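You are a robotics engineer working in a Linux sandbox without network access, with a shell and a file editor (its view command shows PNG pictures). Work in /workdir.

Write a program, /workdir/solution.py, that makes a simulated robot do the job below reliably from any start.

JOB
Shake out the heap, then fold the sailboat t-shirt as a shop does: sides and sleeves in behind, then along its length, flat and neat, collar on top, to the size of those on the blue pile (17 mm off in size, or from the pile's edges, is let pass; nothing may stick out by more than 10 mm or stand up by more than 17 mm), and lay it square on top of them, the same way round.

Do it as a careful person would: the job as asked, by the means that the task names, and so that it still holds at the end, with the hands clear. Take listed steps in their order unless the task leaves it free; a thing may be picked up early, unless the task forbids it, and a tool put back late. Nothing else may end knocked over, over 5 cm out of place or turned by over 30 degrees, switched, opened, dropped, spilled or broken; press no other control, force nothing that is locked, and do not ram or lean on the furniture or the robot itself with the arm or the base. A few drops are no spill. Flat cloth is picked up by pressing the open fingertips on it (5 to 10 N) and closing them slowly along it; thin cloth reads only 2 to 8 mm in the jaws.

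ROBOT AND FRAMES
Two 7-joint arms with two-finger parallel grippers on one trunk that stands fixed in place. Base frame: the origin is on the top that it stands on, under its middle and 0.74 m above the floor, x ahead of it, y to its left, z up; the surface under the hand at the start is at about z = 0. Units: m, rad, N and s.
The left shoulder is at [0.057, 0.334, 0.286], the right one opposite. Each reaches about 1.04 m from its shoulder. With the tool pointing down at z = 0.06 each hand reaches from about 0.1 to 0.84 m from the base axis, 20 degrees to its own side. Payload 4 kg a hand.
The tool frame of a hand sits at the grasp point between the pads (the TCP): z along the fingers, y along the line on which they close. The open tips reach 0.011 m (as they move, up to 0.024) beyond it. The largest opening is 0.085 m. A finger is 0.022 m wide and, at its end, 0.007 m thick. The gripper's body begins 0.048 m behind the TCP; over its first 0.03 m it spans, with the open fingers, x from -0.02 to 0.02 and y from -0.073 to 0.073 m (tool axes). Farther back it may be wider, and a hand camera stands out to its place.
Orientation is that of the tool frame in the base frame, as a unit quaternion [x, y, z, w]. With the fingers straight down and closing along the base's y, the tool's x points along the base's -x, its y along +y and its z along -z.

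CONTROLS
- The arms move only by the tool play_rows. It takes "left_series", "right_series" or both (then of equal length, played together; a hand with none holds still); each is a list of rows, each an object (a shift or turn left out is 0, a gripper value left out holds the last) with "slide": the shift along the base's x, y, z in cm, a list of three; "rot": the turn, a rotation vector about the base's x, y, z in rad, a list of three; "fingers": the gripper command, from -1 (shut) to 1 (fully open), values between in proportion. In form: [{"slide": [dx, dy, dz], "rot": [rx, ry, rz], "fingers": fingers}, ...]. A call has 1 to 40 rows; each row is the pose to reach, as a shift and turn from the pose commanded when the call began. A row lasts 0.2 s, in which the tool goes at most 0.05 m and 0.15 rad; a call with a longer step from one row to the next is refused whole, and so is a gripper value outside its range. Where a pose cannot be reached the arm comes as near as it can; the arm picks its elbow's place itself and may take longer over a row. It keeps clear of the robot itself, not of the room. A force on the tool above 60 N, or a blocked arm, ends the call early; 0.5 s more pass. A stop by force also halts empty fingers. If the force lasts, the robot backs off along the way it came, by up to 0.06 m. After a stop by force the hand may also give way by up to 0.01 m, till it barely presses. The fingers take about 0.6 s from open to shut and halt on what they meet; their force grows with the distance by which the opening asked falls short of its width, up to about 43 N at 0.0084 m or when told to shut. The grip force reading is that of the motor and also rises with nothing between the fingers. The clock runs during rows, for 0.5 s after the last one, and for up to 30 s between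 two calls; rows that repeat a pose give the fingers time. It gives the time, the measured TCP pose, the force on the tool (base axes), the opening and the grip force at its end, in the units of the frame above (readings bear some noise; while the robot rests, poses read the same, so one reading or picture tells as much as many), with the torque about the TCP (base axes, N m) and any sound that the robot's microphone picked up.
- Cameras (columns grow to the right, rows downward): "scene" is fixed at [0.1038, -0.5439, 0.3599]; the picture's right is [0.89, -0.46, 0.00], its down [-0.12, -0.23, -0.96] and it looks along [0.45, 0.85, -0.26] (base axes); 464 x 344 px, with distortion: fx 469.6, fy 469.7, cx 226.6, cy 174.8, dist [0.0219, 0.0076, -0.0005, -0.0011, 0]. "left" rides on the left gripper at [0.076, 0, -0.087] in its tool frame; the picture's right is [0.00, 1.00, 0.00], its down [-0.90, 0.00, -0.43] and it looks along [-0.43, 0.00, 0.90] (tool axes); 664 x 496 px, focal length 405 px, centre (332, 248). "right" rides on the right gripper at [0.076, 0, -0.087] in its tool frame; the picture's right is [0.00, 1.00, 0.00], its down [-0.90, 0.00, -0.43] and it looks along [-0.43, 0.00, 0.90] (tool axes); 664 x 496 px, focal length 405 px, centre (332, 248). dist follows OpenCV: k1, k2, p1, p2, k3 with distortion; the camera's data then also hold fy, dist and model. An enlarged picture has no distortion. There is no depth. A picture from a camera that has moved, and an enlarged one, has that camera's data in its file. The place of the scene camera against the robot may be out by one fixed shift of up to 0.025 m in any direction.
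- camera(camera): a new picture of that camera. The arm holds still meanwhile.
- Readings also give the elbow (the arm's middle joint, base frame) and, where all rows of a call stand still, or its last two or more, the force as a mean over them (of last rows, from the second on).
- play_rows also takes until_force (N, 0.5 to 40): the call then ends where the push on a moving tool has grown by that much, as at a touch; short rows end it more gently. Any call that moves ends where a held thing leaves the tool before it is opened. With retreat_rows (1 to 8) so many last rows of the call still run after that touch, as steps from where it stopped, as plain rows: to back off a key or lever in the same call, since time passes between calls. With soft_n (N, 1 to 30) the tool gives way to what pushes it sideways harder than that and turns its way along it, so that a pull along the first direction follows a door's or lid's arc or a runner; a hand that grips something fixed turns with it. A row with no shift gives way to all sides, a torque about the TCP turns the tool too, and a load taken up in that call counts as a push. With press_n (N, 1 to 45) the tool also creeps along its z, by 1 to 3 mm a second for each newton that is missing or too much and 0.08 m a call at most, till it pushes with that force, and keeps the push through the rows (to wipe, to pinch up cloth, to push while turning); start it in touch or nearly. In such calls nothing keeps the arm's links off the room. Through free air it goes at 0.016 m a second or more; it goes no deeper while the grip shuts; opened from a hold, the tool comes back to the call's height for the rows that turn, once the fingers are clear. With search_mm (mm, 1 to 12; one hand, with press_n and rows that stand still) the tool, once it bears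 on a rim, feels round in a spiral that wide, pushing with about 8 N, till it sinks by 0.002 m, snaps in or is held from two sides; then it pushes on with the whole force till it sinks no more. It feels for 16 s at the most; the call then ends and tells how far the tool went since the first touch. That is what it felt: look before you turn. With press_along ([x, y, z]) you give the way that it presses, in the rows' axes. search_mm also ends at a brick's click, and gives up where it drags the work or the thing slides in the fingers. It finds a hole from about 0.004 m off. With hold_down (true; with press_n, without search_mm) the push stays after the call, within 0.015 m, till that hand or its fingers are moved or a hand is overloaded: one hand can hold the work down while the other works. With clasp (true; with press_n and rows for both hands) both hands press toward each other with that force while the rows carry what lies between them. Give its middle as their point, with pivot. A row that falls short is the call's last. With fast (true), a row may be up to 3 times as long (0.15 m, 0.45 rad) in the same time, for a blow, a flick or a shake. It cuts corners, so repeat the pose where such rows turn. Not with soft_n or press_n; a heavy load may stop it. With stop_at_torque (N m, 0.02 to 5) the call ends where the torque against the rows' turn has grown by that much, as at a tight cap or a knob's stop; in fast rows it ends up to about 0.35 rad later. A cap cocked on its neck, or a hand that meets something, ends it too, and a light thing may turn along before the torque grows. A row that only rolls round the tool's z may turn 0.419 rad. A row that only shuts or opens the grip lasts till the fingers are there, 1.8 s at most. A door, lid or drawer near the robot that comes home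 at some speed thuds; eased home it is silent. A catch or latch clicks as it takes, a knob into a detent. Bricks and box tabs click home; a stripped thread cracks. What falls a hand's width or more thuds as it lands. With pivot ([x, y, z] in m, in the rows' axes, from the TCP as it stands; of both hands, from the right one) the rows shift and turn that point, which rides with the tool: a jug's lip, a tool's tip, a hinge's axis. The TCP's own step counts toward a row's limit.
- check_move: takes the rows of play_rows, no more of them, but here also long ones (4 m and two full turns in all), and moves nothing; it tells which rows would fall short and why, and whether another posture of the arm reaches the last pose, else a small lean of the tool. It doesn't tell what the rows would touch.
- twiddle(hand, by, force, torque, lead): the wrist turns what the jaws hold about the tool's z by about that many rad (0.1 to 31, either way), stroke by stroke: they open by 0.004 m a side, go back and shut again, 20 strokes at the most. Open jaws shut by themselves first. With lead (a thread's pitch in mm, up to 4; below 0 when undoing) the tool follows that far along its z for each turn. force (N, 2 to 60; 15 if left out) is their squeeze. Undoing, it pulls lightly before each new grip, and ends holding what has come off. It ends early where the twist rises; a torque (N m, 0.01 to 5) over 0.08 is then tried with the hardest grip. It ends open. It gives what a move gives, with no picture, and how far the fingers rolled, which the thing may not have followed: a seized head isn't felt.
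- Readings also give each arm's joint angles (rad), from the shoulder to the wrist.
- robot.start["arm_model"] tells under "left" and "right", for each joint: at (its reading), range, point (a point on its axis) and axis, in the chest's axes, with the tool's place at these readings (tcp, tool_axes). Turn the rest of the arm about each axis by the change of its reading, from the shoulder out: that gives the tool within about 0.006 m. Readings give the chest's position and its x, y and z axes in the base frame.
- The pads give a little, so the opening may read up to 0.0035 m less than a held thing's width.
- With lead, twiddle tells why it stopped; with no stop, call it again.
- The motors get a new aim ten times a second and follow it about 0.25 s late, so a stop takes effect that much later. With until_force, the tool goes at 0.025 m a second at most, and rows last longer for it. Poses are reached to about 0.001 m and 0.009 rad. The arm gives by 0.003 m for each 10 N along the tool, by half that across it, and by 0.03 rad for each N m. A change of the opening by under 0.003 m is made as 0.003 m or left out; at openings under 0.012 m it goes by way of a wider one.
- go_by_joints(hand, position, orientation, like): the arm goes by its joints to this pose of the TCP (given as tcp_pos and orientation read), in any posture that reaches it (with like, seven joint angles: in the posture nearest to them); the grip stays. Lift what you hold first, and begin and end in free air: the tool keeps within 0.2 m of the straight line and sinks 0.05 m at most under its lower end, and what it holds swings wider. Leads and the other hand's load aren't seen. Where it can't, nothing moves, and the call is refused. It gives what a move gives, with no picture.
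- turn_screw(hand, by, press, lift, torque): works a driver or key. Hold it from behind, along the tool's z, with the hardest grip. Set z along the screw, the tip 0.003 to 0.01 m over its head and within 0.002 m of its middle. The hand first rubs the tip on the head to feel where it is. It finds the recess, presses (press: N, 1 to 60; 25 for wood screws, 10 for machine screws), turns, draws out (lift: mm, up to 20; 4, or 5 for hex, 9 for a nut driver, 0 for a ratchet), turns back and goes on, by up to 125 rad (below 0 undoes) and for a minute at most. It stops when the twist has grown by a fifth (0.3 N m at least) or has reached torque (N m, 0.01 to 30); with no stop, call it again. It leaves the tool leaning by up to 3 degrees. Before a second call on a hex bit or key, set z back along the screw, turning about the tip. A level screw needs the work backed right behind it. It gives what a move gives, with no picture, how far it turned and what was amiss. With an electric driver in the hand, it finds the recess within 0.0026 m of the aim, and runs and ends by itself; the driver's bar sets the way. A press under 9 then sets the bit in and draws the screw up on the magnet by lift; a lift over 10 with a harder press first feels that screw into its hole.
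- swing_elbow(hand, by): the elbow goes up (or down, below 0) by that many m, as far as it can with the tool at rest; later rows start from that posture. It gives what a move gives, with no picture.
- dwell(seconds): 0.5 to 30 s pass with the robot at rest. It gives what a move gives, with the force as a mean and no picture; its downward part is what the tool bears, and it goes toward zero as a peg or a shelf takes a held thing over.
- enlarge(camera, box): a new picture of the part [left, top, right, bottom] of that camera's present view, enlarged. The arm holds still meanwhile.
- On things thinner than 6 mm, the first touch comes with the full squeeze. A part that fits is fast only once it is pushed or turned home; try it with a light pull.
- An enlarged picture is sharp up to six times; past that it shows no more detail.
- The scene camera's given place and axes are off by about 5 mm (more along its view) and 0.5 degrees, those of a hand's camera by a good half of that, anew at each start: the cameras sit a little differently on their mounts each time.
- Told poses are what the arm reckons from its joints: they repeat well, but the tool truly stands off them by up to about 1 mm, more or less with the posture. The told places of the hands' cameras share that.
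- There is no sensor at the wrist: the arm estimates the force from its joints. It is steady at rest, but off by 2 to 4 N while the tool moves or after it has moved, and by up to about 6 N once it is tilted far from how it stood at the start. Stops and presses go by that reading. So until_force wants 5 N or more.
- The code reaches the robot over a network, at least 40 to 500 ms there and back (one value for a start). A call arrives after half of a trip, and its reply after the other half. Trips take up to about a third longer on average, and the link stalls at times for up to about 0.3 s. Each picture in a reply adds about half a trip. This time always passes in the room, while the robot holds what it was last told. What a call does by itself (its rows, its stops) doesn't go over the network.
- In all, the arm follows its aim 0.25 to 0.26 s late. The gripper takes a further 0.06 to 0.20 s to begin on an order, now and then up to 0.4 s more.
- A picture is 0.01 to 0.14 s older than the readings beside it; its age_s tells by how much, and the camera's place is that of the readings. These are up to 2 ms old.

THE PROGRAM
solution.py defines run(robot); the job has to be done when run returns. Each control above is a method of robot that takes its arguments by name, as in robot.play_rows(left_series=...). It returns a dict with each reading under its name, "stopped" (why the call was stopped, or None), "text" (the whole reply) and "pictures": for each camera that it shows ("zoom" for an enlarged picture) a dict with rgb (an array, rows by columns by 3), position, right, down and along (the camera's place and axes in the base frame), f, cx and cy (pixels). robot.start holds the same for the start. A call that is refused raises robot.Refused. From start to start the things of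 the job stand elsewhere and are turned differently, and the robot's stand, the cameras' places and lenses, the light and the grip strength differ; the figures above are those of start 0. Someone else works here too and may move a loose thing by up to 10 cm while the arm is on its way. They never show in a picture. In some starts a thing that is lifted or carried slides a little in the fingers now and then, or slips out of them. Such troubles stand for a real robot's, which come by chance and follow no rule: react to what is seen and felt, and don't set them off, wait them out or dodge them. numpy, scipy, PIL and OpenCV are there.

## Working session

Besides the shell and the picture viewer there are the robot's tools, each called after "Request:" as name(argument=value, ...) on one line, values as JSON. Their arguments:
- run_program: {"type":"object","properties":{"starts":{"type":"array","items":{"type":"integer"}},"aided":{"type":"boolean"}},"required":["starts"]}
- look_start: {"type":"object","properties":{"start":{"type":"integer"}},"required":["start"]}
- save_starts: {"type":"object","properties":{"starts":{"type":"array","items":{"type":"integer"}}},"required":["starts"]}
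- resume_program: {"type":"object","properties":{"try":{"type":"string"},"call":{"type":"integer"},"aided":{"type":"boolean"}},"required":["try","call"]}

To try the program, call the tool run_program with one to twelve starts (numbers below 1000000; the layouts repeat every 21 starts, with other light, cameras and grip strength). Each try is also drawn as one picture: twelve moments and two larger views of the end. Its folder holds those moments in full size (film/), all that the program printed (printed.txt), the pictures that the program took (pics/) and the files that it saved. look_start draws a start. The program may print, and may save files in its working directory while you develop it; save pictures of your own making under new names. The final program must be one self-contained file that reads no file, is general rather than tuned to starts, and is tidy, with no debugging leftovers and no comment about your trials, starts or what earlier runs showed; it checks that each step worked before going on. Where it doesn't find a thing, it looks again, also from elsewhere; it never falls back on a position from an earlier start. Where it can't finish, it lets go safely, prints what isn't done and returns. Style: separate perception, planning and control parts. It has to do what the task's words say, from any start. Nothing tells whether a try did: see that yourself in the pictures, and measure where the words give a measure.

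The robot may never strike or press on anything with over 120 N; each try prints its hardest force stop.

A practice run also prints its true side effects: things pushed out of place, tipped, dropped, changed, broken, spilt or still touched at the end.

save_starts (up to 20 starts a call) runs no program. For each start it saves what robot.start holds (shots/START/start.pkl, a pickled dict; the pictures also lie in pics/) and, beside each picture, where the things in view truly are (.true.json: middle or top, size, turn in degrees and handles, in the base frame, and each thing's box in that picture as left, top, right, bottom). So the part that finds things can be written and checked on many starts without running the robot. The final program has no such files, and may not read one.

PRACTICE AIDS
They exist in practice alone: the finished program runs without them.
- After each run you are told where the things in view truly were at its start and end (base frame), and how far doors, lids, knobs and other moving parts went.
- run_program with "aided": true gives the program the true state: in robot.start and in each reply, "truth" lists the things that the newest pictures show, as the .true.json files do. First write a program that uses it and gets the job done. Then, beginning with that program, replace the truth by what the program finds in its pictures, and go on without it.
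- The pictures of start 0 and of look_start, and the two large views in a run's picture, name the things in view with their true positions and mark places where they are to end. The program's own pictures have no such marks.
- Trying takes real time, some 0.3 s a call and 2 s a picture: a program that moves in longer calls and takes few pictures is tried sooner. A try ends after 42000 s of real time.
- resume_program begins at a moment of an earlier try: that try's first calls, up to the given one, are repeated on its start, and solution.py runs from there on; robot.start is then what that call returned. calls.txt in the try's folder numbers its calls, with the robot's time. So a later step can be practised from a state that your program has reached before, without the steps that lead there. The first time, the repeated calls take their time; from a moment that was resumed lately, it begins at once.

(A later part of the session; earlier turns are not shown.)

```bash
cd /workdir && cat src/a_base.py src/b_perception.py
```

```text
import contextlib
import itertools
import re

import cv2
import numpy as np
from scipy import ndimage, spatial, stats
from scipy.spatial.transform import Rotation

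HANDS = ("left", "right")
OTHER = {"left": "right", "right": "left"}
UP = np.array([0.0, 0.0, 1.0])


class Failure(Exception):
    """A step did not work; the text says what."""


class Blocked(Failure):
    """The arms cannot make a move."""


class Missed(Failure):
    """The cloth was not caught or not where it had been seen; it lies much as before."""


def unit(v):
    v = np.asarray(v, float)
    return v / max(np.linalg.norm(v), 1e-9)


def along(angle):
    return np.array([np.cos(angle), np.sin(angle)])


def bearing(v):
    return float(np.arctan2(v[1], v[0]))


def left_of(v):
    return np.array([-v[1], v[0]])


def rotated(v, angle):
    return np.cos(angle) * v + np.sin(angle) * left_of(v)


def wrap(angle):
    return (angle + np.pi) % (2 * np.pi) - np.pi


# ----------------------------------------------------------------------------
# The robot's geometry
#
# A hand's pose is [x, y, z, heading, lean x, lean y]: the place of the shut
# fingertips, the direction in which the hand camera stands out, and the tilt
# (rad) that moves the wrist that way from straight above the tips.
# ----------------------------------------------------------------------------

SHOULDER = {"left": np.array([0.06, 0.33, 0.286]), "right": np.array([0.06, -0.33, 0.286])}
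UPPER_ARM, FOREARM, WRIST_TO_TCP, TCP_TO_TIP = 0.4208, 0.3143, 0.3095, 0.024
FULL_OPENING = 0.085
CAMERA_PLACE = np.array([0.076, 0.0, -0.087])
CAMERA_AXES = np.array([[0.0, 1.0, 0.0], [-0.903, 0.0, -0.43], [-0.43, 0.0, 0.903]])
# Balls that cover a hand: x, y, z in the tool frame, and radius.
HAND_BALLS = np.array([
    [0, 0, 0.005, 0.022], [0, 0.035, -0.05, 0.028], [0, -0.035, -0.05, 0.028],
    [0, 0, -0.10, 0.045], [0.078, 0, -0.095, 0.035], [0, 0, -0.16, 0.05],
    [0, 0, -0.235, 0.048], [0, 0, -WRIST_TO_TCP, 0.055]])


def pose(xy, z, heading, lean=(0.0, 0.0)):
    return np.array([xy[0], xy[1], z, heading, lean[0], lean[1]], float)


def tool_frames(poses):
    """TCP positions and orientation matrices of an array of poses."""
    poses = np.atleast_2d(poses)
    c, s, zero = np.cos(poses[:, 3]), np.sin(poses[:, 3]), np.zeros(len(poses))
    upright = np.stack([c, s, zero, s, -c, zero, zero, zero, zero - 1], 1).reshape(-1, 3, 3)
    axes = Rotation.from_rotvec(np.stack([-poses[:, 5], poses[:, 4], zero], 1)).as_matrix() @ upright
    return poses[:, :3] - TCP_TO_TIP * axes[:, :, 2], axes


def pose_of(tcp, axes, near_heading):
    """The pose of a tool frame, with the heading unwound to lie near the one given."""
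    back = -axes[:, 2]
    lean = unit(back[:2]) * np.arccos(np.clip(back[2], -1, 1))
    x_axis = Rotation.from_rotvec([lean[1], -lean[0], 0]).apply(axes[:, 0])
    heading = near_heading + wrap(bearing(x_axis) - near_heading)
    return np.r_[tcp + TCP_TO_TIP * axes[:, 2], heading, lean]


class Postures:
    """An arm's elbow-up postures at an array of poses."""

    def __init__(self, hand, poses):
        poses = np.atleast_2d(poses)
        self.hand, shoulder = hand, SHOULDER[hand]
        self.tcp, self.axes = tool_frames(poses)
        self.wrist = self.tcp - WRIST_TO_TCP * self.axes[:, :, 2]
        reach = self.wrist - shoulder
        span = np.linalg.norm(reach, axis=1)
        self.azimuth = np.arctan2(reach[:, 1], reach[:, 0])
        out = np.stack([np.cos(self.azimuth), np.sin(self.azimuth), 0 * span], 1)
        spread = np.arccos(np.clip((UPPER_ARM ** 2 + span ** 2 - FOREARM ** 2) / (2 * UPPER_ARM * span), -1, 1))
        self.pitch = np.arccos(reach[:, 2] / span) - spread
        self.bend = np.arccos(np.clip((span ** 2 - UPPER_ARM ** 2 - FOREARM ** 2) / (2 * UPPER_ARM * FOREARM), -1, 1))
        self.elbow = shoulder + UPPER_ARM * (np.sin(self.pitch)[:, None] * out + np.cos(self.pitch)[:, None] * UP)
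        slope = (self.pitch + self.bend)[:, None]
        across = np.cross(UP, out)
        forearm = np.stack([np.cos(slope) * out - np.sin(slope) * UP, across,
                            np.sin(slope) * out + np.cos(slope) * UP], 1)
        local = forearm @ self.axes
        self.twist = np.arctan2(local[:, 1, 2], local[:, 0, 2])
        self.flex = np.arccos(np.clip(local[:, 2, 2], -1, 1))
        plain_roll = poses[:, 3] - self.azimuth
        self.roll = plain_roll + wrap(np.arctan2(local[:, 2, 1], local[:, 2, 0]) - plain_roll)
        # Room left to the nearest limit, in metres; a radian counts as 0.2 m.
        self.slack = np.min([span - 0.25, 0.724 - span, 0.2 * (2.0 - self.flex), 0.2 * (self.flex - 0.2),
                             0.2 * (2.85 - np.abs(self.roll)), 0.2 * (2.4 - np.abs(self.azimuth)),
                             0.2 * (2.0 - np.abs(self.twist)), 0.1 * (self.pitch - 0.1)], axis=0)

    def joints(self):
        """Joint angles of the first posture."""
        side = -1 if self.hand == "left" else 1
        return [float(a[0]) for a in (side * self.azimuth, self.pitch, 0 * self.pitch, self.bend,
                                      -side * self.twist, self.flex, side * self.roll)]

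    def balls(self):
        """Centres (pose, ball, xyz) and radii of balls that cover the hand, then the arm."""
        hand = self.tcp[:, None] + np.einsum("nij,kj->nki", self.axes, HAND_BALLS[:, :3])
        shoulder = SHOULDER[self.hand]
        arm = [self.wrist + t * (self.elbow - self.wrist) for t in (0.25, 0.5, 0.75, 1.0)]
        arm += [shoulder + t * (self.elbow - shoulder) for t in (0.75, 0.5, 0.25)]
        return np.concatenate([hand, np.stack(arm, 1)], 1), np.r_[HAND_BALLS[:, 3], [0.055] * len(arm)]


# ----------------------------------------------------------------------------
# Perception
#
# Pictures are redrawn as maps seen from straight above, and colours are read
# as log ratios against the table's wood, which takes out light and colour cast.
# ----------------------------------------------------------------------------

CELL = 0.002
MAP_ORIGIN = np.array([-0.06, -0.76])
MAP_SIZE = (540, 760)
BLUE_GREY, BLUE_CLOTH, BLUE_DEEP = 0.27, 0.68, 0.97
RELIEF_BIAS, ROUNDED_EDGE, SHADED_RIM = 0.003, 0.011, 0.006
SHIRT_WIDTH, SHIRT_LENGTH = 0.32, 0.44


def to_cell(xy):
    return (np.asarray(xy)[..., :2] - MAP_ORIGIN) / CELL


def to_world(cell):
    return np.asarray(cell) * CELL + MAP_ORIGIN


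def disc(radius):
    n = 2 * int(round(radius / CELL)) + 1
    return cv2.getStructuringElement(cv2.MORPH_ELLIPSE, (n, n))


def opened(mask, radius):
    return cv2.morphologyEx(mask.astype(np.uint8), cv2.MORPH_OPEN, disc(radius)) > 0


def closed(mask, radius):
    return cv2.morphologyEx(mask.astype(np.uint8), cv2.MORPH_CLOSE, disc(radius)) > 0


def grown(mask, radius):
    return cv2.dilate(mask.astype(np.uint8), disc(radius)) > 0


def largest_part(mask):
    count, labels, sizes, _ = cv2.connectedComponentsWithStats(mask.astype(np.uint8), connectivity=4)
    if count < 2:
        return np.zeros(mask.shape, bool)
    return labels == 1 + np.argmax(sizes[1:, cv2.CC_STAT_AREA])


def polygon_mask(points):
    mask = np.zeros(MAP_SIZE[::-1], np.uint8)
    cv2.fillPoly(mask, [np.round(to_cell(points) * 16).astype(np.int32)], 1, shift=4)
    return mask > 0


def area_of(mask):
    return mask.sum() * CELL ** 2


def points_of(mask):
    return to_world(np.argwhere(mask)[:, ::-1])


def outline_of(mask):
    """The outer border of a mask, counterclockwise."""
    contours, _ = cv2.findContours(mask.astype(np.uint8), cv2.RETR_EXTERNAL, cv2.CHAIN_APPROX_NONE)
    contour = max(contours, key=cv2.contourArea)
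    return to_world(contour[::1 if cv2.contourArea(contour, True) > 0 else -1, 0])


def read_map(values, xy):
    """A map's values at points, interpolated."""
    cell = to_cell(xy)
    return ndimage.map_coordinates(values.astype(np.float32, copy=False), [cell[..., 1], cell[..., 0]], order=1)


def clear_of_fingers(x, y):
    """Whether a hand camera's ray (right and down, per unit depth) passes the open fingers."""
    return (y < 0.16) | ((np.abs(x) < 0.28) & (y < 0.55))


class View:
    """A hand camera's picture: blueness, greenness and brightness against the table."""

    def __init__(self, picture):
        self.f, self.centre = picture["f"], np.array([picture["cx"], picture["cy"]])
        self.place = np.array(picture["position"], float)
        self.axes = np.array([picture["right"], picture["down"], picture["along"]], float)
        self.lens = np.array([[self.f, 0, self.centre[0]], [0, picture.get("fy", self.f), self.centre[1]], [0, 0, 1]])
        rgb = np.asarray(picture["rgb"], np.float32)
        if picture.get("dist") is not None:
            rgb = cv2.undistort(rgb, self.lens, np.array(picture["dist"], float))
        red, green, blue = cv2.split(np.log(cv2.GaussianBlur(rgb, (0, 0), 0.8) + 1))
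        rows, columns = np.indices(red.shape)
        free = clear_of_fingers((columns - self.centre[0]) / self.f, (rows - self.centre[1]) / self.f)
        self.layers = np.dstack([blue - red, green - 0.6 * red - 0.4 * blue, green, free]).astype(np.float32)
        weave = (red + green + blue - cv2.GaussianBlur(red + green + blue, (0, 0), 5)) / 3
        self.weave = free * weave / np.sqrt(cv2.GaussianBlur(weave ** 2, (0, 0), 5) + 2e-5)

    def wood_colour(self):
        """The colour of the table between the arms, or None if too little of it shows."""
        blue, green, bright, seen = self.from_above()
        near = seen & polygon_mask(np.array([[0.07, -0.25], [0.33, -0.25], [0.33, 0.25], [0.07, 0.25]]))
        if area_of(near) < 0.02:
            return None
        near &= blue < np.percentile(blue[near], 10) + 0.15
        return np.array([np.median(layer[near]) for layer in (blue, green, bright)], np.float32)

    def balance(self, wood):
        self.layers[:, :, :3] -= wood
        return self

    def redrawn(self, layers, origin, cell, size, height):
        plane = np.column_stack([[cell, 0, 0], [0, cell, 0], np.r_[origin, height] - self.place])
        return cv2.warpPerspective(layers, self.lens @ self.axes @ plane, size, flags=cv2.INTER_LINEAR | cv2.WARP_INVERSE_MAP)

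    def from_above(self, height=0.0):
        """Maps of blueness, greenness, brightness and what is in view, for a level plane."""
        step = self.f * CELL / (self.place[2] - height)
        layers = cv2.GaussianBlur(self.layers, (0, 0), 0.35 * step) if step > 1.8 else self.layers
        blue, green, bright, seen = cv2.split(self.redrawn(layers, MAP_ORIGIN, CELL, MAP_SIZE, height))
        return blue, green, bright, seen > 0.99

    def cast(self, xy, height, onto=0.0):
        """Where points at a height appear in the map of another plane."""
        return self.place[:2] + (xy - self.place[:2]) * (self.place[2] - onto) / (self.place[2] - height)


class Table:
    """The table top: its edges, which of them have a wall behind, and what else lies on it."""

    def __init__(self, views):
        votes = {kind: np.zeros(MAP_SIZE[::-1], np.int16) for kind in ("wood", "cloth", "grey", "other")}
        for view in views:
            blue, green, _, seen = view.from_above()
            wood = (blue < BLUE_GREY) & (cv2.GaussianBlur(green, (0, 0), 2) > -0.028)
            grey = (blue >= BLUE_GREY) & (blue < BLUE_CLOTH)
            cloth = blue >= BLUE_CLOTH
            for kind, mask in (("wood", wood), ("cloth", cloth), ("grey", grey), ("other", ~(wood | grey | cloth))):
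                votes[kind] += mask & seen
        wood = opened(votes["wood"] > votes["other"], 0.012)
        top = largest_part(wood | grown(opened(votes["cloth"] > 0, 0.012), 0.01)) & wood
        if area_of(top) < 0.1:
            raise Failure("the table was not found")
        hull = cv2.convexHull(to_cell(outline_of(closed(top, 0.03) | top)).astype(np.float32))
        hull = cv2.convexHull(np.vstack([hull[:, 0], to_cell(points_of(top)[::50])]).astype(np.float32))
        self.corners = to_world(cv2.approxPolyDP(hull, 0.006 / CELL, True)[:, 0].astype(float))
        self.mask = polygon_mask(self.corners)
        self.clutter = opened(self.mask & (votes["other"] > votes["wood"] + votes["cloth"]), 0.02)
        edges, walls = [], []
        for a, b in zip(self.corners, np.roll(self.corners, -1, 0)):
            outward = -left_of(unit(b - a))
            edges.append(np.r_[outward, outward @ a])
            beyond = np.linspace(a, b, 40) + 0.04 * outward
            grey, other = (read_map(votes[kind], beyond).sum() for kind in ("grey", "other"))
            if np.linalg.norm(b - a) > 0.3 and outward[0] > -0.5 and grey > 2 * other + 15:
                walls.append(edges[-1])
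        self.edges, self.walls = np.array(edges), np.array(walls).reshape(-1, 3)

    def inside(self, xy):
        """Distance of points from the nearest edge, negative off the table."""
        return np.min(self.edges[:, 2] - xy[..., :2] @ self.edges[:, :2].T, axis=-1)

    def from_walls(self, xy):
        return np.min(self.walls[:, 2] - xy[..., :2] @ self.walls[:, :2].T, axis=-1, initial=1.0)


class Box:
    """A rectangle in the plane with a collar end: x runs across it and y towards the collar."""

    def __init__(self, centre, angle, width, length, height=0.0):
        self.centre, self.angle = np.asarray(centre, float), angle
        self.width, self.length, self.height = width, length, height
        self.up = along(angle)
        self.right = -left_of(self.up)

    def at(self, x, y):
        return self.centre + np.multiply.outer(x, self.right) + np.multiply.outer(y, self.up)

    def local(self, xy):
        d = np.asarray(xy)[..., :2] - self.centre
        return np.stack([d @ self.right, d @ self.up], -1)

    def corners(self, margin=0.0):
        x, y = self.width / 2 + margin, self.length / 2 + margin
        return self.at(np.array([x, -x, -x, x]), np.array([y, y, -y, -y]))

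    def distance(self, xy):
        """Distance of points from the rectangle, negative within it."""
        d = np.abs(self.local(xy)) - [self.width / 2, self.length / 2]
        return np.linalg.norm(np.maximum(d, 0), axis=-1) + np.minimum(d.max(-1), 0)


def fit_box(mask, near_angle):
    """The rectangle round a folded shirt, with its axis midway between the two long sides."""
    border, angle = outline_of(mask), near_angle
    for _ in range(3):
        box = Box(border.mean(0), angle, 0, 0)
        x, y = box.local(border).T
        middle = np.abs(y - (y.max() + y.min()) / 2) < 0.33 * np.ptp(y)
        slopes = [np.polyfit(y[middle & side], x[middle & side], 1)[0] for side in (x < 0, x > 0)]
        angle -= np.arctan(np.mean(slopes))
    box = Box(box.centre, angle, 0, 0)
    local = box.local(border)
    low, high = local.min(0) - CELL / 2, local.max(0) + CELL / 2
    return Box(box.at(*(low + high) / 2), angle, *(high - low))


def relief(views, places):
    """The surface's height at places, from where the weave matches in two views; NaN where it does not."""
    origin, cell, heights = places.min(0) - 0.01, 0.001, np.arange(0.0, 0.11, 0.001)
    columns, rows = np.round((places - origin) / cell).astype(int).T
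    size = (int(columns.max()) + 10, int(rows.max()) + 10)
    matches = []
    for height in heights:
        a, b = (view.redrawn(view.weave, origin, cell, size, height) for view in views)
        ab, aa, bb = (cv2.GaussianBlur(product, (0, 0), 4)[rows, columns] for product in (a * b, a * a, b * b))
        matches.append(ab / np.sqrt(aa * bb + 1e-3))
    return np.where(np.max(matches, axis=0) > 0.6, heights[np.argmax(matches, axis=0)], np.nan)


def pile_top(view, height):
    """The pale shirt on top of the pile, and whether all of it is in view."""
    blue, _, bright, seen = view.from_above(height)
    pale = seen & (blue > BLUE_CLOTH) & (blue < BLUE_DEEP)
    core = largest_part(opened(pale, 0.012))
    if area_of(core) < 0.008:
        return core, False
    edge = seen & (blue > 0.45) & (blue < BLUE_DEEP) & (bright > np.median(bright[core]) - 0.4)
    top = ndimage.binary_fill_holes(largest_part(opened(edge & grown(core, 0.012), 0.004)))
    return top, bool(seen[grown(top, 0.006)].all())


def fit_pile(views):
    """The pile as a Box, from two views of it from above; None if they do not show it whole."""
    top, whole = pile_top(views[0], 0.03)
    if not whole or area_of(top) < 0.02:
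        return None
    heights = relief(views, points_of(~grown(~top, 0.025))[::7])
    if np.isfinite(heights).mean() < 0.2:
        return None
    height = float(np.nanmedian(heights)) + RELIEF_BIAS
    top, _ = pile_top(views[0], height - ROUNDED_EDGE)
    _, sides, degrees = cv2.minAreaRect(to_cell(outline_of(top)).astype(np.float32))
    box = fit_box(top, np.radians(degrees + (90 if sides[0] < sides[1] else 0)))
    y = box.local(points_of(top))[:, 1]
    collar_ahead = np.sum(y > box.length / 2 - 0.02) < np.sum(y < 0.02 - box.length / 2)
    return Box(box.centre, wrap(box.angle + (0 if collar_ahead else np.pi)),
               box.width + SHADED_RIM, box.length + SHADED_RIM, height)


class Cloth:
    """The shirt as one view shows it: its silhouette on a level plane, and its print."""

    def __init__(self, view, table, pile, height=0.004):
        self.height = height
        self.blue, green, self.bright, seen = view.from_above(height)
        behind_pile = np.zeros_like(seen)
        if height < pile.height:
            rim = pile.corners(0.019)
            shadow = np.vstack([view.cast(rim, z, height) for z in (0.0, pile.height)])
            behind_pile = polygon_mask(cv2.convexHull(shadow.astype(np.float32))[:, 0])
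        self.seen = seen.copy()
        seen &= grown(table.mask, 0.05)
        deep = seen & (self.blue > BLUE_DEEP)
        core = opened(deep & ~behind_pile, 0.008) | opened(deep, 0.024)
        level = np.median(self.bright[core]) if core.any() else 0.0
        over_pile = opened(deep & (self.bright > level - 0.45), 0.006)
        plain = seen & (self.blue > 0.6) & ~behind_pile | over_pile & behind_pile if height < pile.height else deep
        vivid = seen & ((green < -0.15) | ((self.blue < -0.4) & (green > 0.08)))
        body = opened(plain | vivid & grown(core, 0.04), 0.002) & (grown(core, 0.04) | behind_pile)
        body = largest_part(opened(closed(body, 0.006), 0.003))
        self.mask = ndimage.binary_fill_holes(body)
        self.print = opened(self.mask & vivid, 0.002)
        self.area = area_of(self.mask)
        self.found = self.area > 0.008
        self.face_up = area_of(self.print) > 0.0004
        self.whole = False
        if self.found:
            self.whole = bool(self.seen[grown(self.mask, 0.006)].all())
            self.outline = outline_of(self.mask)
            self.centre = points_of(self.mask).mean(0)

    def edge(self, start, direction, farthest=0.4):
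        """How far the cloth reaches from a point on it in a direction."""
        steps = np.arange(0, farthest, 0.001)
        off = np.flatnonzero(read_map(self.mask, start + steps[:, None] * direction) < 0.5)
        return steps[off[0]] if len(off) else farthest

    def inside_edge(self, start, direction, inset):
        """The point that lies inset from the cloth's edge, on the way from start in a direction."""
        return start + (self.edge(start, direction) - inset) * direction

    def reaches(self, frame, side, heights):
        """How far the cloth reaches from a frame's middle line to one side, at heights along it."""
        return np.array([self.edge(frame.at(0.0, y), side * frame.right) for y in heights])

    def changes(self, view, place):
        """Round a place: the share of the cloth that a close view no longer shows, and of the bare top now covered."""
        blue, _, _, seen = view.from_above(self.height)
        near = seen & polygon_mask(place + 0.04 * along(np.arange(12) * np.pi / 6).T)
        cloth, bare = near & ~grown(~self.mask, 0.006), near & ~grown(self.mask, 0.006)
        return (blue[cloth] < 0.6).sum() / (cloth.sum() + 10), (blue[bare] > BLUE_DEEP).sum() / (bare.sum() + 10)


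def footprint(cloths):
    """What lies on the table in all views, without the parts that only stand in the way of one."""
    mask = np.ones(MAP_SIZE[::-1], bool)
    for cloth in cloths:
        mask &= cloth.mask | ~cloth.seen
    return largest_part(opened(mask & np.any([cloth.mask for cloth in cloths], axis=0), 0.004))


def far_ends(mask):
    """The two points of a shape that lie farthest apart."""
    border = outline_of(mask)
    distances = np.linalg.norm(border[:, None] - border, axis=-1)
    return border[list(np.unravel_index(np.argmax(distances), distances.shape))]


def spot_near(mask, point, inset):
    """The middle of the cloth around a point of its border, moved to lie inset from that point."""
    cloth = points_of(mask)
    middle = cloth[np.linalg.norm(cloth - point, axis=1) < 0.05].mean(0)
    return point + inset * unit(middle - point)


def corner_of(cloth, direction, inset):
    """The point of the cloth that lies farthest in a direction, moved inwards by inset."""
    reach = cloth.outline @ unit(direction)
    return cloth.outline[reach > reach.max() - 0.002].mean(0) - inset * unit(direction)


def find_hem(cloth):
    """A straight edge as wide as the shirt, with square corners: those corners and the way from it into the cloth."""
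    found = []
    for angle in np.radians(np.arange(0, 360, 10)):
        up = along(angle)
        right, left = (corner_of(cloth, side * left_of(up) - up, 0.0) for side in (-1, 1))
        width = np.linalg.norm(right - left)
        frame = Box((right + left) / 2, bearing(left_of(right - left)), 0, 0)
        if abs(wrap(frame.angle - angle)) > 0.15 or not SHIRT_WIDTH - 0.06 < width < SHIRT_WIDTH + 0.03:
            continue
        hem = [cloth.edge(frame.at(x, 0.05), -frame.up) - 0.05 for x in np.linspace(-0.11, 0.11, 9)]
        sides = np.array([cloth.reaches(frame, side, (0.04, 0.07, 0.1)) for side in (1, -1)]) - width / 2
        found.append((np.abs(hem).mean() + 0.5 * np.abs(sides).mean(), frame))
    misfit, frame = min(found, key=lambda item: item[0], default=(1.0, None))
    if misfit > 0.022:
        return None
    return [corner_of(cloth, side * frame.right - frame.up, 0.008) for side in (1, -1)], frame.up


def fit_body(cloth, near_angle, straight=0.19):
    """A shirt that lies flat, as a Box from hem to collar; its sides are straight up to that far from the hem."""
    angle = near_angle
    for _ in range(4):
        frame = Box(cloth.centre, angle, 0, 0)
        x, y = frame.local(cloth.outline).T
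        hem = np.median(y[(np.abs(x) < 0.07) & (y < 0)])
        heights = hem + np.linspace(0.03, straight, 17)
        right, left = (cloth.reaches(frame, side, heights) for side in (1, -1))
        angle -= np.arctan(stats.theilslopes((right - left) / 2, heights)[0])
    middle = np.median(right - left) / 2
    top = y[np.abs(x - middle) < 0.08].max()
    return Box(frame.at(middle, (hem + top) / 2), frame.angle, np.median(right + left), top - hem + CELL)


def lies_flat(cloth, body):
    """Whether the silhouette is that of the whole body, with the collar in the middle."""
    shoulders = [cloth.edge(body.at(x, 0.0), body.up) - body.length / 2 for x in (-0.11, 0.11)]
    chest = [cloth.reaches(body, side, (0.0, 0.06, 0.12)).min() for side in (1, -1)]
    return (abs(body.width - SHIRT_WIDTH) < 0.02 and abs(body.length - SHIRT_LENGTH) < 0.022
            and min(shoulders) > -0.06 and abs(shoulders[0] - shoulders[1]) < 0.022 and min(chest) > 0.14)


class Stack:
    """The shirt on the pile, from two views: how far its edges lie beyond the pile's, and how high its parts stand."""

    def __init__(self, views, table, pile):
        self.cloth = Cloth(views[0], table, pile, pile.height + 0.012)
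        if not self.cloth.found:
            raise Failure("the shirt was not seen on the pile")
        x, y = pile.local(self.cloth.outline).T
        self.overhang = np.array([x.max(), -x.min(), y.max(), -y.min()]) - np.repeat([pile.width, pile.length], 2) / 2
        self.places = points_of(~grown(~self.cloth.mask, 0.008))[::3]
        heights = relief(views, self.places)
        self.places, heights = self.places[np.isfinite(heights)], heights[np.isfinite(heights)]
        near = spatial.cKDTree(self.places).query(self.places, 12)[1]
        self.top = np.median(heights)
        self.rise = np.median(heights[near], axis=1) - self.top

    def bumps(self, least):
        """The highest place that rises by more than least, and the next one a hand's width from it."""
        high = self.places[np.argsort(-self.rise)[:np.sum(self.rise > least)]]
        return [*high[:1], *high[np.linalg.norm(high - high[:1], axis=1) > 0.11][:1]]

    def faults(self):
        """What is amiss, in words."""
        size = self.overhang.reshape(2, 2).sum(1)
        checks = {"the print is not on top": not self.cloth.face_up,
                  "it is not the size of the pile": np.abs(size).max() > 0.017,
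                  "it is not square on the pile": np.abs(self.overhang).max() > 0.017,
                  "a part of it stands up": self.rise.max() > 0.017}
        return [fault for fault, found in checks.items() if found]
```

```bash
cd /workdir && cat src/c_space.py src/d_plan.py
```

```text
# ----------------------------------------------------------------------------
# Planning: free space, ways through it, and places to look from
#
# A path is an array of poses; a move is a dict of equally long paths by hand.
# ----------------------------------------------------------------------------

POSTS = np.array([[0.06, 0.33, 0.055, 0.34], [0.06, -0.33, 0.055, 0.34], [-0.01, 0.0, 0.05, 0.9]])  # x, y, radius, top
MARGIN, WIDE_MARGIN = 0.012, 0.035
EXTRA_LEANS = np.array([np.zeros(2)] + [r * along(a) for r in (0.2, 0.4, 0.6, 0.85) for a in np.arange(8) * np.pi / 4])
BASELINE = 0.11
SIGHT_TILT = 0.26  # from the fingers to the middle of what the hand camera sees past them


def raised(poses, dz):
    return poses + np.array([0, 0, dz, 0, 0, 0])


def turned(poses, angle):
    return poses + np.array([0, 0, 0, angle, 0, 0])


def in_steps(move, step, turn):
    """The move cut into rows no longer than step (m) and turn (rad), and each row's place along the old paths."""
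    counts = 1
    for path in move.values():
        change = np.diff(path, axis=0)
        angles = np.abs(change[:, 3]) + np.linalg.norm(change[:, 4:], axis=1)
        lengths = np.linalg.norm(change[:, :3], axis=1) + TCP_TO_TIP * np.linalg.norm(change[:, 4:], axis=1)
        counts = np.maximum(counts, np.ceil(np.maximum(lengths / step, angles / turn)).astype(int))
    places = np.concatenate([k + np.arange(1, n + 1) / n for k, n in enumerate(counts)])
    knots = np.arange(len(counts) + 1)
    return {hand: np.column_stack([np.interp(places, knots, column) for column in np.transpose(path)])
            for hand, path in move.items()}, places


def arm_gap(one, other):
    """The room between two arms' balls, pose by pose."""
    (a, a_radii), (b, b_radii) = one, other
    return (np.linalg.norm(a[:, :, None] - b[:, None], axis=-1) - a_radii[:, None] - b_radii).min((1, 2))


class Space:
    """Tells how much room the arms have among the table, the walls, the pile and the robot itself."""

    def __init__(self):
        self.table = None
        self.pile = None
        self.margin = MARGIN

    def room(self, hand, poses):
        """Room to spare at each pose (negative where it won't do), and the arm's balls."""
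        arm = Postures(hand, poses)
        centres, radii = arm.balls()
        n = len(HAND_BALLS)
        beside = np.linalg.norm(centres[:, :n, None, :2] - POSTS[:, :2], axis=-1) - POSTS[:, 2]
        posts = np.maximum(beside, centres[:, :n, None, 2] - POSTS[:, 3]).min(-1) - radii[:n]
        room = [arm.slack, posts.min(1), (centres[:, 1:n, 2] - radii[1:n]).min(1) + 0.01]
        if self.table is not None:
            room.append((self.table.from_walls(centres) - radii).min(1) + 0.005)
            room.append(self.table.inside(centres[:, :n]).min(1) + 0.08)
        if self.pile is not None:
            apart = np.maximum(self.pile.distance(centres[:, 1:n]) - 0.01, centres[:, 1:n, 2] - self.pile.height)
            room.append((apart - radii[1:n]).min(1) + 0.01)
        return np.min(room, axis=0), (centres, radii)

    def pair_room(self, pairs):
        """Room to spare with both hands at each pair of poses."""
        (left, left_balls), (right, right_balls) = (self.room(hand, pairs[:, k]) for k, hand in enumerate(HANDS))
        return np.min([left, right, arm_gap(left_balls, right_balls)], axis=0)

    def leaned(self, hand, path, beside=None):
        """The path leant as little as gives the arm room (beside another arm's balls): cost, path, room, balls."""
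        count, kinds = len(path), len(EXTRA_LEANS)
        extra = np.tile(EXTRA_LEANS, (count, 1, 1))
        extra[0] = np.outer(np.linspace(-0.6, 0.6, kinds), along(path[0, 3]))  # both fingertips have to touch
        options = path[:, None] + np.pad(extra, ((0, 0), (0, 0), (4, 0)))
        room, (centres, radii) = self.room(hand, options.reshape(-1, 6))
        if beside is not None:
            room = np.minimum(room, arm_gap((centres, radii), (np.repeat(beside[0], kinds, 0), beside[1])))
        room = room.reshape(count, kinds)
        low = np.clip(1.3 - path[:, 2:3] / 0.15, 0.2, 1.0)
        cost = 300 * np.clip(self.margin - room, 0, None) + 2 * low * (extra ** 2).sum(-1)
        total, back = cost[0], []
        for k in range(1, count):
            ways = total[:, None] + 2 * ((extra[k - 1][:, None] - extra[k]) ** 2).sum(-1)
            back.append(ways.argmin(0))
            total = ways.min(0) + cost[k]
        picks = [int(total.argmin())]
        for step in back[::-1]:
            picks.insert(0, step[picks[0]])
        chosen = np.arange(count), picks
        return total.min(), options[chosen], room[chosen].min(), (centres.reshape(count, kinds, -1, 3)[chosen], radii)

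    def ways_round(self, hand, path):
        """The path with the gripper put round either way (it grips alike after a half turn), leant to fit."""
        roll = Postures(hand, path).roll
        middle = np.round(-(roll.max() + roll.min()) / 2 / np.pi)
        options = []
        for halves in (middle - 1, middle, middle + 1):
            farthest = np.abs(roll + halves * np.pi).max()
            if farthest < 3.7 or halves == middle:
                plain = turned(path, halves * np.pi)
                cost, *rest = self.leaned(hand, plain)
                options.append((cost + 0.05 * farthest, *rest, plain))
        return options

    def fit(self, paths, wanted=1):
        """The best ways to give one or two paths to the hands: cost, move, room and which path each hand takes."""
        if len(paths) == 1:
            found = [(cost + 600 * max(0.0, -room), {hand: path}, room, {hand: 0})
                     for hand in HANDS for cost, path, room, _, _ in self.ways_round(hand, paths[0])]
            return sorted(found, key=lambda item: item[0])[:wanted]
        pairs = [(pair, order) for order in ((0, 1), (1, 0))
                 for pair in itertools.product(*(self.ways_round(hand, paths[k]) for hand, k in zip(HANDS, order)))]
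        found = []
        for pair, order in sorted(pairs, key=lambda item: item[0][0][0] + item[0][1][0]):
            if len(found) >= wanted and pair[0][0] + pair[1][0] >= found[wanted - 1][0]:
                break
            fits = [option[:4] for option in pair]
            if arm_gap(fits[0][3], fits[1][3]).min() < self.margin:
                for k in (0, 1, 0):
                    fits[k] = self.leaned(HANDS[k], pair[k][4], fits[1 - k][3])
            move = {hand: fitted[1] for hand, fitted in zip(HANDS, fits)}
            rows, _ = in_steps({hand: np.vstack([path[0], path]) for hand, path in move.items()}, 0.04, 0.2)
            room = self.pair_room(np.stack([rows[hand] for hand in HANDS], 1)).min()
            crossed = np.max(move["right"][:, 1] - move["left"][:, 1])
            cost = fits[0][0] + fits[1][0] + 600 * max(0.0, -room) + 30 * max(0.0, crossed - 0.03)
            found = sorted(found + [(cost, move, room, dict(zip(HANDS, order)))], key=lambda item: item[0])
        return found[:wanted]

    def parks(self, hand):
        """Poses in which a hand waits, the one farthest from the other arm first."""
        side = 1 if hand == "left" else -1
        poses = np.array([pose(SHOULDER[hand][:2] + reach * along(side * a), 0.17, side * a)
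                          for a in (0.6, 0.2, -0.2, -0.6, -1.0) for reach in (0.41, 0.34)])
        room = self.room(hand, poses)[0]
        return poses[room >= min(0.01, room.max())]

    def way(self, start, goal, margin, seed):
        """A list of pairs of poses by which both empty hands get from one pair to another, or None.

        Where the straight way is blocked, trees of free ways are grown from both ends until they meet.
        """
        ends = np.array([start, goal])
        tightness = self.pair_room(ends) - 0.004

        def distance(a, b):
            return np.abs((a - b) * [1, 1, 1, 0.15, 0.25, 0.25]).max((-1, -2))

        def advance(a, b):
            rows = np.linspace(a, b, int(distance(a, b) / 0.02) + 2)
            needed = np.minimum(tightness + 0.05 * distance(rows[:, None], ends), margin).min(1)
            blocked = np.flatnonzero(self.pair_room(rows) < needed)
            return rows[max(blocked[0] - 2, 0)] if len(blocked) else b

        def grow(tree, target):
            branch = tree[int(np.argmin(distance(np.array([branch[-1] for branch in tree]), target)))]
            tree.append(branch + [advance(branch[-1], target)])
            return tree[-1]

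        random = np.random.default_rng(seed)
        trees, target = ([[start]], [[goal]]), goal
        for attempt in range(1500):
            first = grow(trees[attempt % 2], target)
            second = grow(trees[1 - attempt % 2], first[-1])
            if second[-1] is first[-1]:
                break
            target = start + random.random((2, 1)).round() * (goal - start)
            moved = random.random((2, 1)) < 0.7
            target = target + moved * random.normal(0, [0.15, 0.15, 0.12, 0.7, 0.25, 0.25], (2, 6))
            target[:, 2] = np.maximum(target[:, 2], ends[:, :, 2].min())
        else:
            return None
        route = (first + second[-2::-1])[::-1 if attempt % 2 else 1]
        for _ in range(2):
            route = [p for a, b in zip(route, route[1:]) for p in np.linspace(a, b, 4)[:-1]] + route[-1:]
            short, k = route[:1], 0
            while k < len(route) - 1:
                k = next((n for n in range(len(route) - 1, k + 1, -1) if advance(route[k], route[n]) is route[n]), k + 1)
                short.append(route[k])
            route = short
        return route

    def step_aside(self, poses, hand):
        """A pose a short way beside a hand's, from which its camera gets a second view."""
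        options = [{**poses, hand: poses[hand] + np.r_[BASELINE * along(poses[hand][3] + angle), 0, 0, 0, 0]}
                   for angle in (np.pi / 2, -np.pi / 2, 0.0, np.pi)]
        room = self.pair_room(np.array([[option[name] for name in HANDS] for option in options]))
        return options[np.argmax(room.clip(max=0.02))][hand]

    def lookouts(self, hand, points, now, height):
        """Poses from which the hand's camera sees the points, best first, with the camera's places."""
        target = (points.min(0) + points.max(0)) / 2
        offsets = [np.zeros(2)] + [r * along(a) for r in (0.1, 0.2, 0.3, 0.42) for a in np.arange(8) * np.pi / 4]
        grid = np.array([[*(target[:2] + offset), height + rise, heading] for offset in offsets
                         for rise in (0.0, 0.06, 0.12, 0.18) for heading in np.arange(-6, 6) * np.pi / 6])
        place = grid[:, :3]
        aim = target - place
        slant = np.arctan2(np.linalg.norm(aim[:, :2], axis=1), -aim[:, 2])
        lean = -SIGHT_TILT * along(grid[:, 3]).T - aim[:, :2] * (slant / (np.linalg.norm(aim[:, :2], axis=1) + 1e-9))[:, None]
        poses = np.column_stack([grid, lean])
        tcp, axes = tool_frames(poses)
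        poses[:, :3] += place - (tcp + axes @ CAMERA_PLACE)
        poses[:, 3] -= 2 * np.pi * np.round(Postures(hand, poses).roll / (2 * np.pi))
        room, (centres, radii) = self.room(hand, poses)
        rays = (points[None] - place[:, None]) @ axes @ CAMERA_AXES.T
        x, y = rays[..., 0] / rays[..., 2], rays[..., 1] / rays[..., 2]
        missed = 1 - ((np.abs(x) < 0.76) & (y > -0.57) & clear_of_fingers(x * 1.05, y + 0.02)).mean(1)
        cost = (10 * missed + (missed > 0) + slant + 1.5 * (place[:, 2] - height) + 0.04 * np.abs(poses[:, 3] - now[3])
                + 0.1 * np.linalg.norm(poses[:, 4:], axis=1) - 0.5 * place[:, 1] * SHOULDER[hand][1] - 5 * room.clip(max=0.03))
        order = [k for k in np.argsort(cost) if room[k] > 0.012]
        return [(cost[k], poses[k], place[k], (centres[k:k + 1], radii)) for k in order]

    def viewpoints(self, points, now, height, pair):
        """Poses for both hands to look at the points, and the hands that look (two, apart, if pair), best first."""
        def hides(place, balls):
            centres, radii = balls[0][0], balls[1]
            rays = points - place
            share = np.clip((centres - place) @ rays.T / (rays ** 2).sum(1), 0, 1)
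            distance = np.linalg.norm(place + share[..., None] * rays - centres[:, None], axis=-1)
            return (distance < radii[:, None] + 0.015).any()

        lookouts = {hand: self.lookouts(hand, points, now[hand], height) for hand in HANDS}
        ranked = sorted(((item, hand) for hand in HANDS for item in lookouts[hand][:40]), key=lambda e: e[0][0])
        for (_, first, place, balls), hand in ranked:
            other = OTHER[hand]
            if pair:
                for _, second, there, its_balls in lookouts[other][:250]:
                    if (np.linalg.norm(there[:2] - place[:2]) > 0.19 and arm_gap(balls, its_balls)[0] > 0.06
                            and not hides(place, its_balls) and not hides(there, balls)):
                        return {hand: first, other: second}, [hand, other]
            else:
                for rest in (now[other], *self.parks(other)):
                    its_balls = Postures(other, rest).balls()
                    if rest[2] > 0.15 and arm_gap(balls, its_balls)[0] > 0.14 and not hides(place, its_balls):
                        return {hand: first, other: rest}, [hand]
        raise Failure("no place to look from was found")


# ----------------------------------------------------------------------------
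# Planning: the steps
#
# Places on the shirt are (x, y): from its middle line, and up from its hem.
# ----------------------------------------------------------------------------

BODY_OUTLINE = np.array([[0.161, 0.0], [0.158, 0.25], [0.16, 0.37], [0.125, 0.398], [0.052, 0.437]])
SLEEVE_OUTLINE = np.array([[0.2, 0.25], [0.232, 0.32], [0.19, 0.365]])
ON_TABLE, ON_LAYERS, LAID = 0.004, 0.008, 0.012
LEVEL = np.zeros(2)
INSET = 0.024
HEM_LINE, CHEST_LINE = -0.0105, -0.005  # fold lines against the pile's side, so that the chest covers the rest
SLEEVE_BELOW_COLLAR = 0.127
FALLS_SHORT = 0.038  # what the bend and the pinch take off a flap that is folded over
LENGTH = dict(skew=0.37, z=0.014, x=0.069, inset=0.024, lean=0.4)
STACK = dict(bite=0.018, opening=0.045, lean=0.3, skew=0.2, height=0.15, end_lean=0.4, x=0.066, z=0.018)


class Grip:
    """A pinch across the cloth's edge: where the fingers meet, and the direction that leads off the cloth."""

    def __init__(self, place, outward, z=ON_TABLE, lean=0.0):
        self.place, self.outward = place, outward
        self.pose = pose(place, z, bearing(outward) + np.pi / 2, lean * outward)


class Step:
    """What the hands do from pinch to release; Space.fit decides which hand takes which path.

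    A step with a shake has it at that knot of its paths, and its fingers close from both sides.
    Otherwise the inner finger stays where it is and the outer one comes to it.
    """

    def __init__(self, grips, paths, opening, pace, shake=None, drawback=0.0):
        self.grips, self.paths, self.opening = grips, paths, opening
        self.pace, self.shake, self.drawback = pace, shake, drawback


def ranked(space, steps, wanted=1):
    """The best ways to do one of the steps, which come with growing drawback: cost, step, move, each hand's grip."""
    found = []
    for step in steps:
        if found and step.drawback > found[0][0] - 1:
            break
        found += [(cost + step.drawback, step, move, {hand: step.grips[k] for hand, k in order.items()})
                  for cost, move, _, order in space.fit(step.paths, wanted)]
        found.sort(key=lambda option: option[0])
    return found[:wanted]


def ways_to_do(space, steps):
    """The ways to try in turn: the best ones, then those that keep more room."""
    for margin in (MARGIN, WIDE_MARGIN):
        space.margin = margin
        options = ranked(space, steps, 3)
        space.margin = MARGIN
        yield from (option[1:] for option in options if option[0] < options[0][0] + 20)


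def on_shirt(body, x, y):
    return body.at(x, y - body.length / 2)


def carry_over(grips, stations, half, final_turns=(0.0, 0.0), lift=0.08):
    """Two paths that lift two grips and take them side by side through stations (middle, z, lean) of one direction.

    The first grip ends on the left of that direction; the fingers end closing along it, but for
    final_turns. The first station is knot 8.
    """
    first_middle, first_z, first_lean = stations[0]
    direction = unit(stations[-1][0] - first_middle)
    middle, span = (grips[0].place + grips[1].place) / 2, grips[0].place - grips[1].place
    turn = wrap(bearing(left_of(direction)) - bearing(span))
    paths = []
    for side, grip, final_turn in zip((1, -1), grips, final_turns):
        heading = grip.pose[3]
        change = turn + wrap(2 * (bearing(direction) + np.pi / 2 + final_turn - heading - turn)) / 2
        knots = [grip.pose, pose(grip.place, lift, heading, grip.pose[4:] / 2)]
        for share in np.arange(1, 7) / 7:
            apart = np.linalg.norm(span) / 2 * (1 - share) + half * share
            place = middle + share * (first_middle - middle) + side * apart * along(bearing(span) + share * turn)
            lean = share * first_lean + max(0.0, 0.5 - share) * grip.pose[4:]
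            knots.append(pose(place, lift + (first_z - lift) * share ** 0.5, heading + share * change, lean))
        knots += [pose(place + side * half * left_of(direction), z, heading + change, lean) for place, z, lean in stations]
        paths.append(np.array(knots))
    return paths


def lay_down(grips, half, end, direction, drop, opening):
    """Hangs the shirt from two grips, shakes it, and lays it down on a slope that ends at end."""
    run = drop + 0.02
    stations = [(end - 0.62 * run * direction, drop + 0.03, LEVEL)]
    stations += [(end - share * run * direction, LAID + share * (drop - LAID), LEVEL) for share in np.linspace(1, 0, 5)]
    return Step(grips, carry_over(grips, stations, half), opening, 0.045, shake=8)


def hem_lay(corners, print_way, site):
    """Takes the shirt by the corners of its hem, so that the print faces print_way, and lays it face down on a site."""
    corners = sorted(corners, key=lambda corner: -corner @ left_of(print_way))
    across = unit(corners[0] - corners[1])
    grips = [Grip(corner, left_of(side * across)) for corner, side in zip(corners, (1, -1))]
    return lay_down(grips, 0.153, on_shirt(site, 0.0, 0.026), -site.up, 0.44, 0.04)


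def fold_over(grip, end, end_z, direction, lean=0.4):
    """A path that goes up and down at about 45 degrees, so that the flap does not pull at the rest."""
    share = np.linspace(0, 1, 7)
    start_z, span = grip.pose[2], end - grip.place
    z = start_z + share * (end_z - start_z) + 0.88 * np.linalg.norm(span) * np.minimum(share, 1 - share)
    leans = np.outer(np.clip(1.25 * share, 0, 1), lean * direction - grip.pose[4:]) + grip.pose[4:]
    skew = wrap(bearing(grip.outward) - bearing(-direction))
    return np.column_stack([grip.place + np.outer(share, span), z, grip.pose[3] - 2 * skew * share, leans])


def side_holds(cloth, body, side):
    """Where to take a side of the shirt: at the corner of the hem, and at the sleeve."""
    out = side * body.right
    hem = cloth.inside_edge(on_shirt(body, side * 0.13, 0.06), -body.up, 0.013)
    reach = min(side * body.local(cloth.inside_edge(hem - 0.03 * out, out, 0.0))[0], body.width / 2)
    sleeve = cloth.inside_edge(on_shirt(body, 0.0, body.length - SLEEVE_BELOW_COLLAR), out, INSET)
    return body.at(side * (reach - INSET), body.local(hem)[1]), sleeve


def side_folds(holds, body, side, pile, sleeve_z=0.018):
    """Ways to fold one side in over the back, with the fingers closing straight across the edge or askew."""
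    for skews in ((0.0, 0.0), (-0.6, 0.0), (0.0, 0.6), (0.0, -0.6), (-0.6, 0.6)):
        grips = [Grip(place, rotated(side * body.right, side * skew)) for place, skew in zip(holds, skews)]
        paths = []
        for grip, line, end_z in zip(grips, (HEM_LINE, CHEST_LINE), (LAID, sleeve_z)):
            x, y = body.local(grip.place)
            paths.append(fold_over(grip, body.at(side * (pile.width + 2 * line) - x, y), end_z, -side * body.right))
        yield Step(grips, paths, 0.036, 0.025, drawback=3 * np.abs(skews).sum())


def shoulder_holds(cloth, strip):
    """Where to take the shoulders when both sides are folded in."""
    right, left = (cloth.reaches(strip, side, [strip.length / 2 - 0.07])[0] for side in (1, -1))
    return [cloth.inside_edge(strip.at((right - left) / 2 + side * LENGTH["x"], 0.0), strip.up, LENGTH["inset"]) for side in (1, -1)]


def length_folds(holds, strip, pile):
    """Ways to fold the collar end over the hem, so that it is as long as the pile."""
    line = strip.length / 2 - pile.length - FALLS_SHORT / 2
    for drawback, skew in ((0.0, LENGTH["skew"]), (1.5, 0.37 - LENGTH["skew"]), (3.0, 0.7)):
        grips = [Grip(place, rotated(strip.up, -side * skew), ON_LAYERS) for place, side in zip(holds, (1, -1))]
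        x, y = strip.local(np.array(holds)).T
        ends = strip.at(x - x.mean() / 2, 2 * line - y)
        yield Step(grips, [fold_over(grip, end, LENGTH["z"], -strip.up, LENGTH["lean"]) for grip, end in zip(grips, ends)], 0.04, 0.03,
                   drawback=drawback)


def fold_holds(cloth, packet):
    """Where to take the folded shirt: at the fold."""
    return [cloth.inside_edge(packet.at(side * STACK["x"], 0.0), -packet.up, STACK["bite"]) for side in (1, -1)]


def stackings(holds, packet, pile):
    """Ways to lift the packet by its fold and draw it onto the pile, on an arc over the pile's collar end."""
    brink = pile.at(0.0, pile.length / 2)
    far = (pile.length + packet.length) / 2 - STACK["bite"] + 0.012
    share = np.linspace(0, 1, 6)
    angles = (1 - share) * np.pi / 2 + share * STACK["z"] / far
    radii = (1 - share) * (STACK["height"] - pile.height) + share * far
    for drawback, skew, lean in ((0.0, STACK["skew"], 1.0), (2.0, 0.55, 1.0), (4.0, 0.2, 0.3)):
        grips = [Grip(place, rotated(-packet.up, side * skew), ON_LAYERS, lean * STACK["lean"]) for place, side in zip(holds, (1, -1))]
        tilt = -lean * STACK["end_lean"] * pile.up
        stations = [(brink + 0.05 * pile.up, STACK["height"], tilt / 2)]
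        stations += [(brink - radius * np.cos(angle) * pile.up, pile.height + radius * np.sin(angle), tilt * (1 + part) / 2)
                     for angle, radius, part in zip(angles, radii, share)]
        paths = carry_over(grips, stations, STACK["x"], (skew, -skew), STACK["height"] / 2)
        yield Step(grips, paths, STACK["opening"], 0.03, drawback=drawback)


# ----------------------------------------------------------------------------
# Planning: where on the table to work
# ----------------------------------------------------------------------------

def dense(polygon, spacing=0.04):
    return np.concatenate([np.linspace(a, b, int(np.linalg.norm(b - a) / spacing) + 2)[:-1]
                           for a, b in zip(polygon, np.roll(polygon, -1, 0))])


def mirrored(half):
    return np.vstack([half, (half * [-1, 1])[::-1]])


def clearance(space, xy):
    """How far points on the table are from its edges, the walls, the pile and the robot."""
    posts = (np.linalg.norm(xy[..., None, :] - POSTS[:, :2], axis=-1) - POSTS[:, 2]).min(-1)
    return np.min([space.pile.distance(xy) - 0.011, space.table.inside(xy), space.table.from_walls(xy) - 0.01,
                   posts - 0.02, xy[..., 0] - 0.08], axis=0)


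def clear_places(space, shapes, angle, most):
    """A few places, well apart, for the origin of shapes (points, clearance wanted, weight), each with its cost."""
    grid = np.mgrid[0.1:0.85:0.01, -0.6:0.6:0.01].reshape(2, -1).T
    grid = grid[clearance(space, grid) > 0.08]
    frame, cost = Box(LEVEL, angle, 0, 0), np.linalg.norm(grid - [0.45, 0.0], axis=1)
    for points, wanted, weight in shapes:
        cost += weight * np.clip(wanted - clearance(space, grid[:, None] + frame.at(*points.T)).min(1), 0, None)
    places = []
    for k in np.argsort(cost):
        if len(places) == most or cost[k] > cost.min() + 6:
            break
        if all(np.linalg.norm(grid[k] - place) > 0.03 for _, place in places):
            places.append((cost[k], grid[k]))
    return places


def folding_cost(space, body, limit):
    """How awkward it is for the arms to lay the shirt on a site, fold it there and take it to the pile."""
    lay = hem_lay([on_shirt(body, side * 0.153, 0.008) for side in (1, -1)], -body.up, body)
    lay.paths = [path[lay.shake:] for path in lay.paths]
    tasks = [side_folds([on_shirt(body, side * x, y) for x, y in ((0.137, 0.013), (0.195, 0.315))], body, side, space.pile)
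             for side in (1, -1)]
    packet = Box(on_shirt(body, 0.0, 0.085), body.angle + np.pi, space.pile.width, space.pile.length)
    tasks += [[lay], length_folds([on_shirt(body, side * 0.069, 0.4) for side in (1, -1)], body, space.pile),
              stackings([packet.at(side * 0.066, -0.097) for side in (1, -1)], packet, space.pile)]
    total = 0.0
    for steps in tasks:
        if total < limit:
            total += ranked(space, steps)[0][0]
    return total


def choose_site(space):
    """Where the shirt is to lie for folding, as a Box."""
    middle = [0.0, SHIRT_LENGTH / 2]
    shapes = [(dense(mirrored(BODY_OUTLINE)) - middle, 0.025, 600), (mirrored(SLEEVE_OUTLINE) - middle, 0.015, 300)]
    sites = [(cost, Box(place, angle, SHIRT_WIDTH, SHIRT_LENGTH)) for angle in np.radians(np.arange(0, 360, 10))
             for cost, place in clear_places(space, shapes, angle, 4)]
    least, best = np.inf, None
    for cost, site in sorted(sites, key=lambda item: item[0]):
        if cost + 3 > least:
            break
        cost += folding_cost(space, site, least - cost)
        if cost < least:
            least, best = cost, site
    return best


def heap_grips(mask):
    """Grips on the two far ends of a heap, where the sleeves tend to lie; first the slimmer end."""
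    cloth = points_of(mask)
    ends = sorted(far_ends(mask), key=lambda end: np.sum(np.linalg.norm(cloth - end, axis=1) < 0.05))
    return [Grip(spot_near(mask, end, 0.018), left_of(unit(ends[1] - ends[0]))) for end in ends]


def choose_shake_out(space, grips, site):
    """The step that shakes the heap out, and the Box round where the shirt then lies."""
    shapes = [(dense(mirrored(np.array([[0.18, -0.27], [0.17, -0.08], [0.22, -0.04], [0.22, 0.02]]))), 0.025, 500)]
    now = bearing(grips[0].place - grips[1].place) - np.pi / 2
    options = [(cost + 0.3 * abs(turn), end, now + turn) for turn in np.radians(np.arange(-150, 151, 15))
               for cost, end in clear_places(space, shapes, now + turn, 2)]
    least, best = np.inf, None
    for cost, end, angle in sorted(options, key=lambda option: option[0]):
        if cost + 1 > least:
            break
        way = along(angle)
        step = lay_down(grips, 0.195, end, way, 0.30, 0.055)
        following = hem_lay([end - 0.235 * way + side * 0.15 * left_of(way) for side in (1, -1)], -way, site)
        cost += space.fit(step.paths)[0][0] + space.fit(following.paths)[0][0]
        if cost < least:
            least, best = cost, (step, Box(end - 0.12 * way, angle, 0.46, 0.36))
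    return best


def pats(places, height):
    """Paths that bring the fingertips down on one or two places."""
    heading = bearing(places[-1] - places[0])
    return [np.array([pose(place, height + rise, heading) for rise in (0.04, 0.0)]) for place in places]
```

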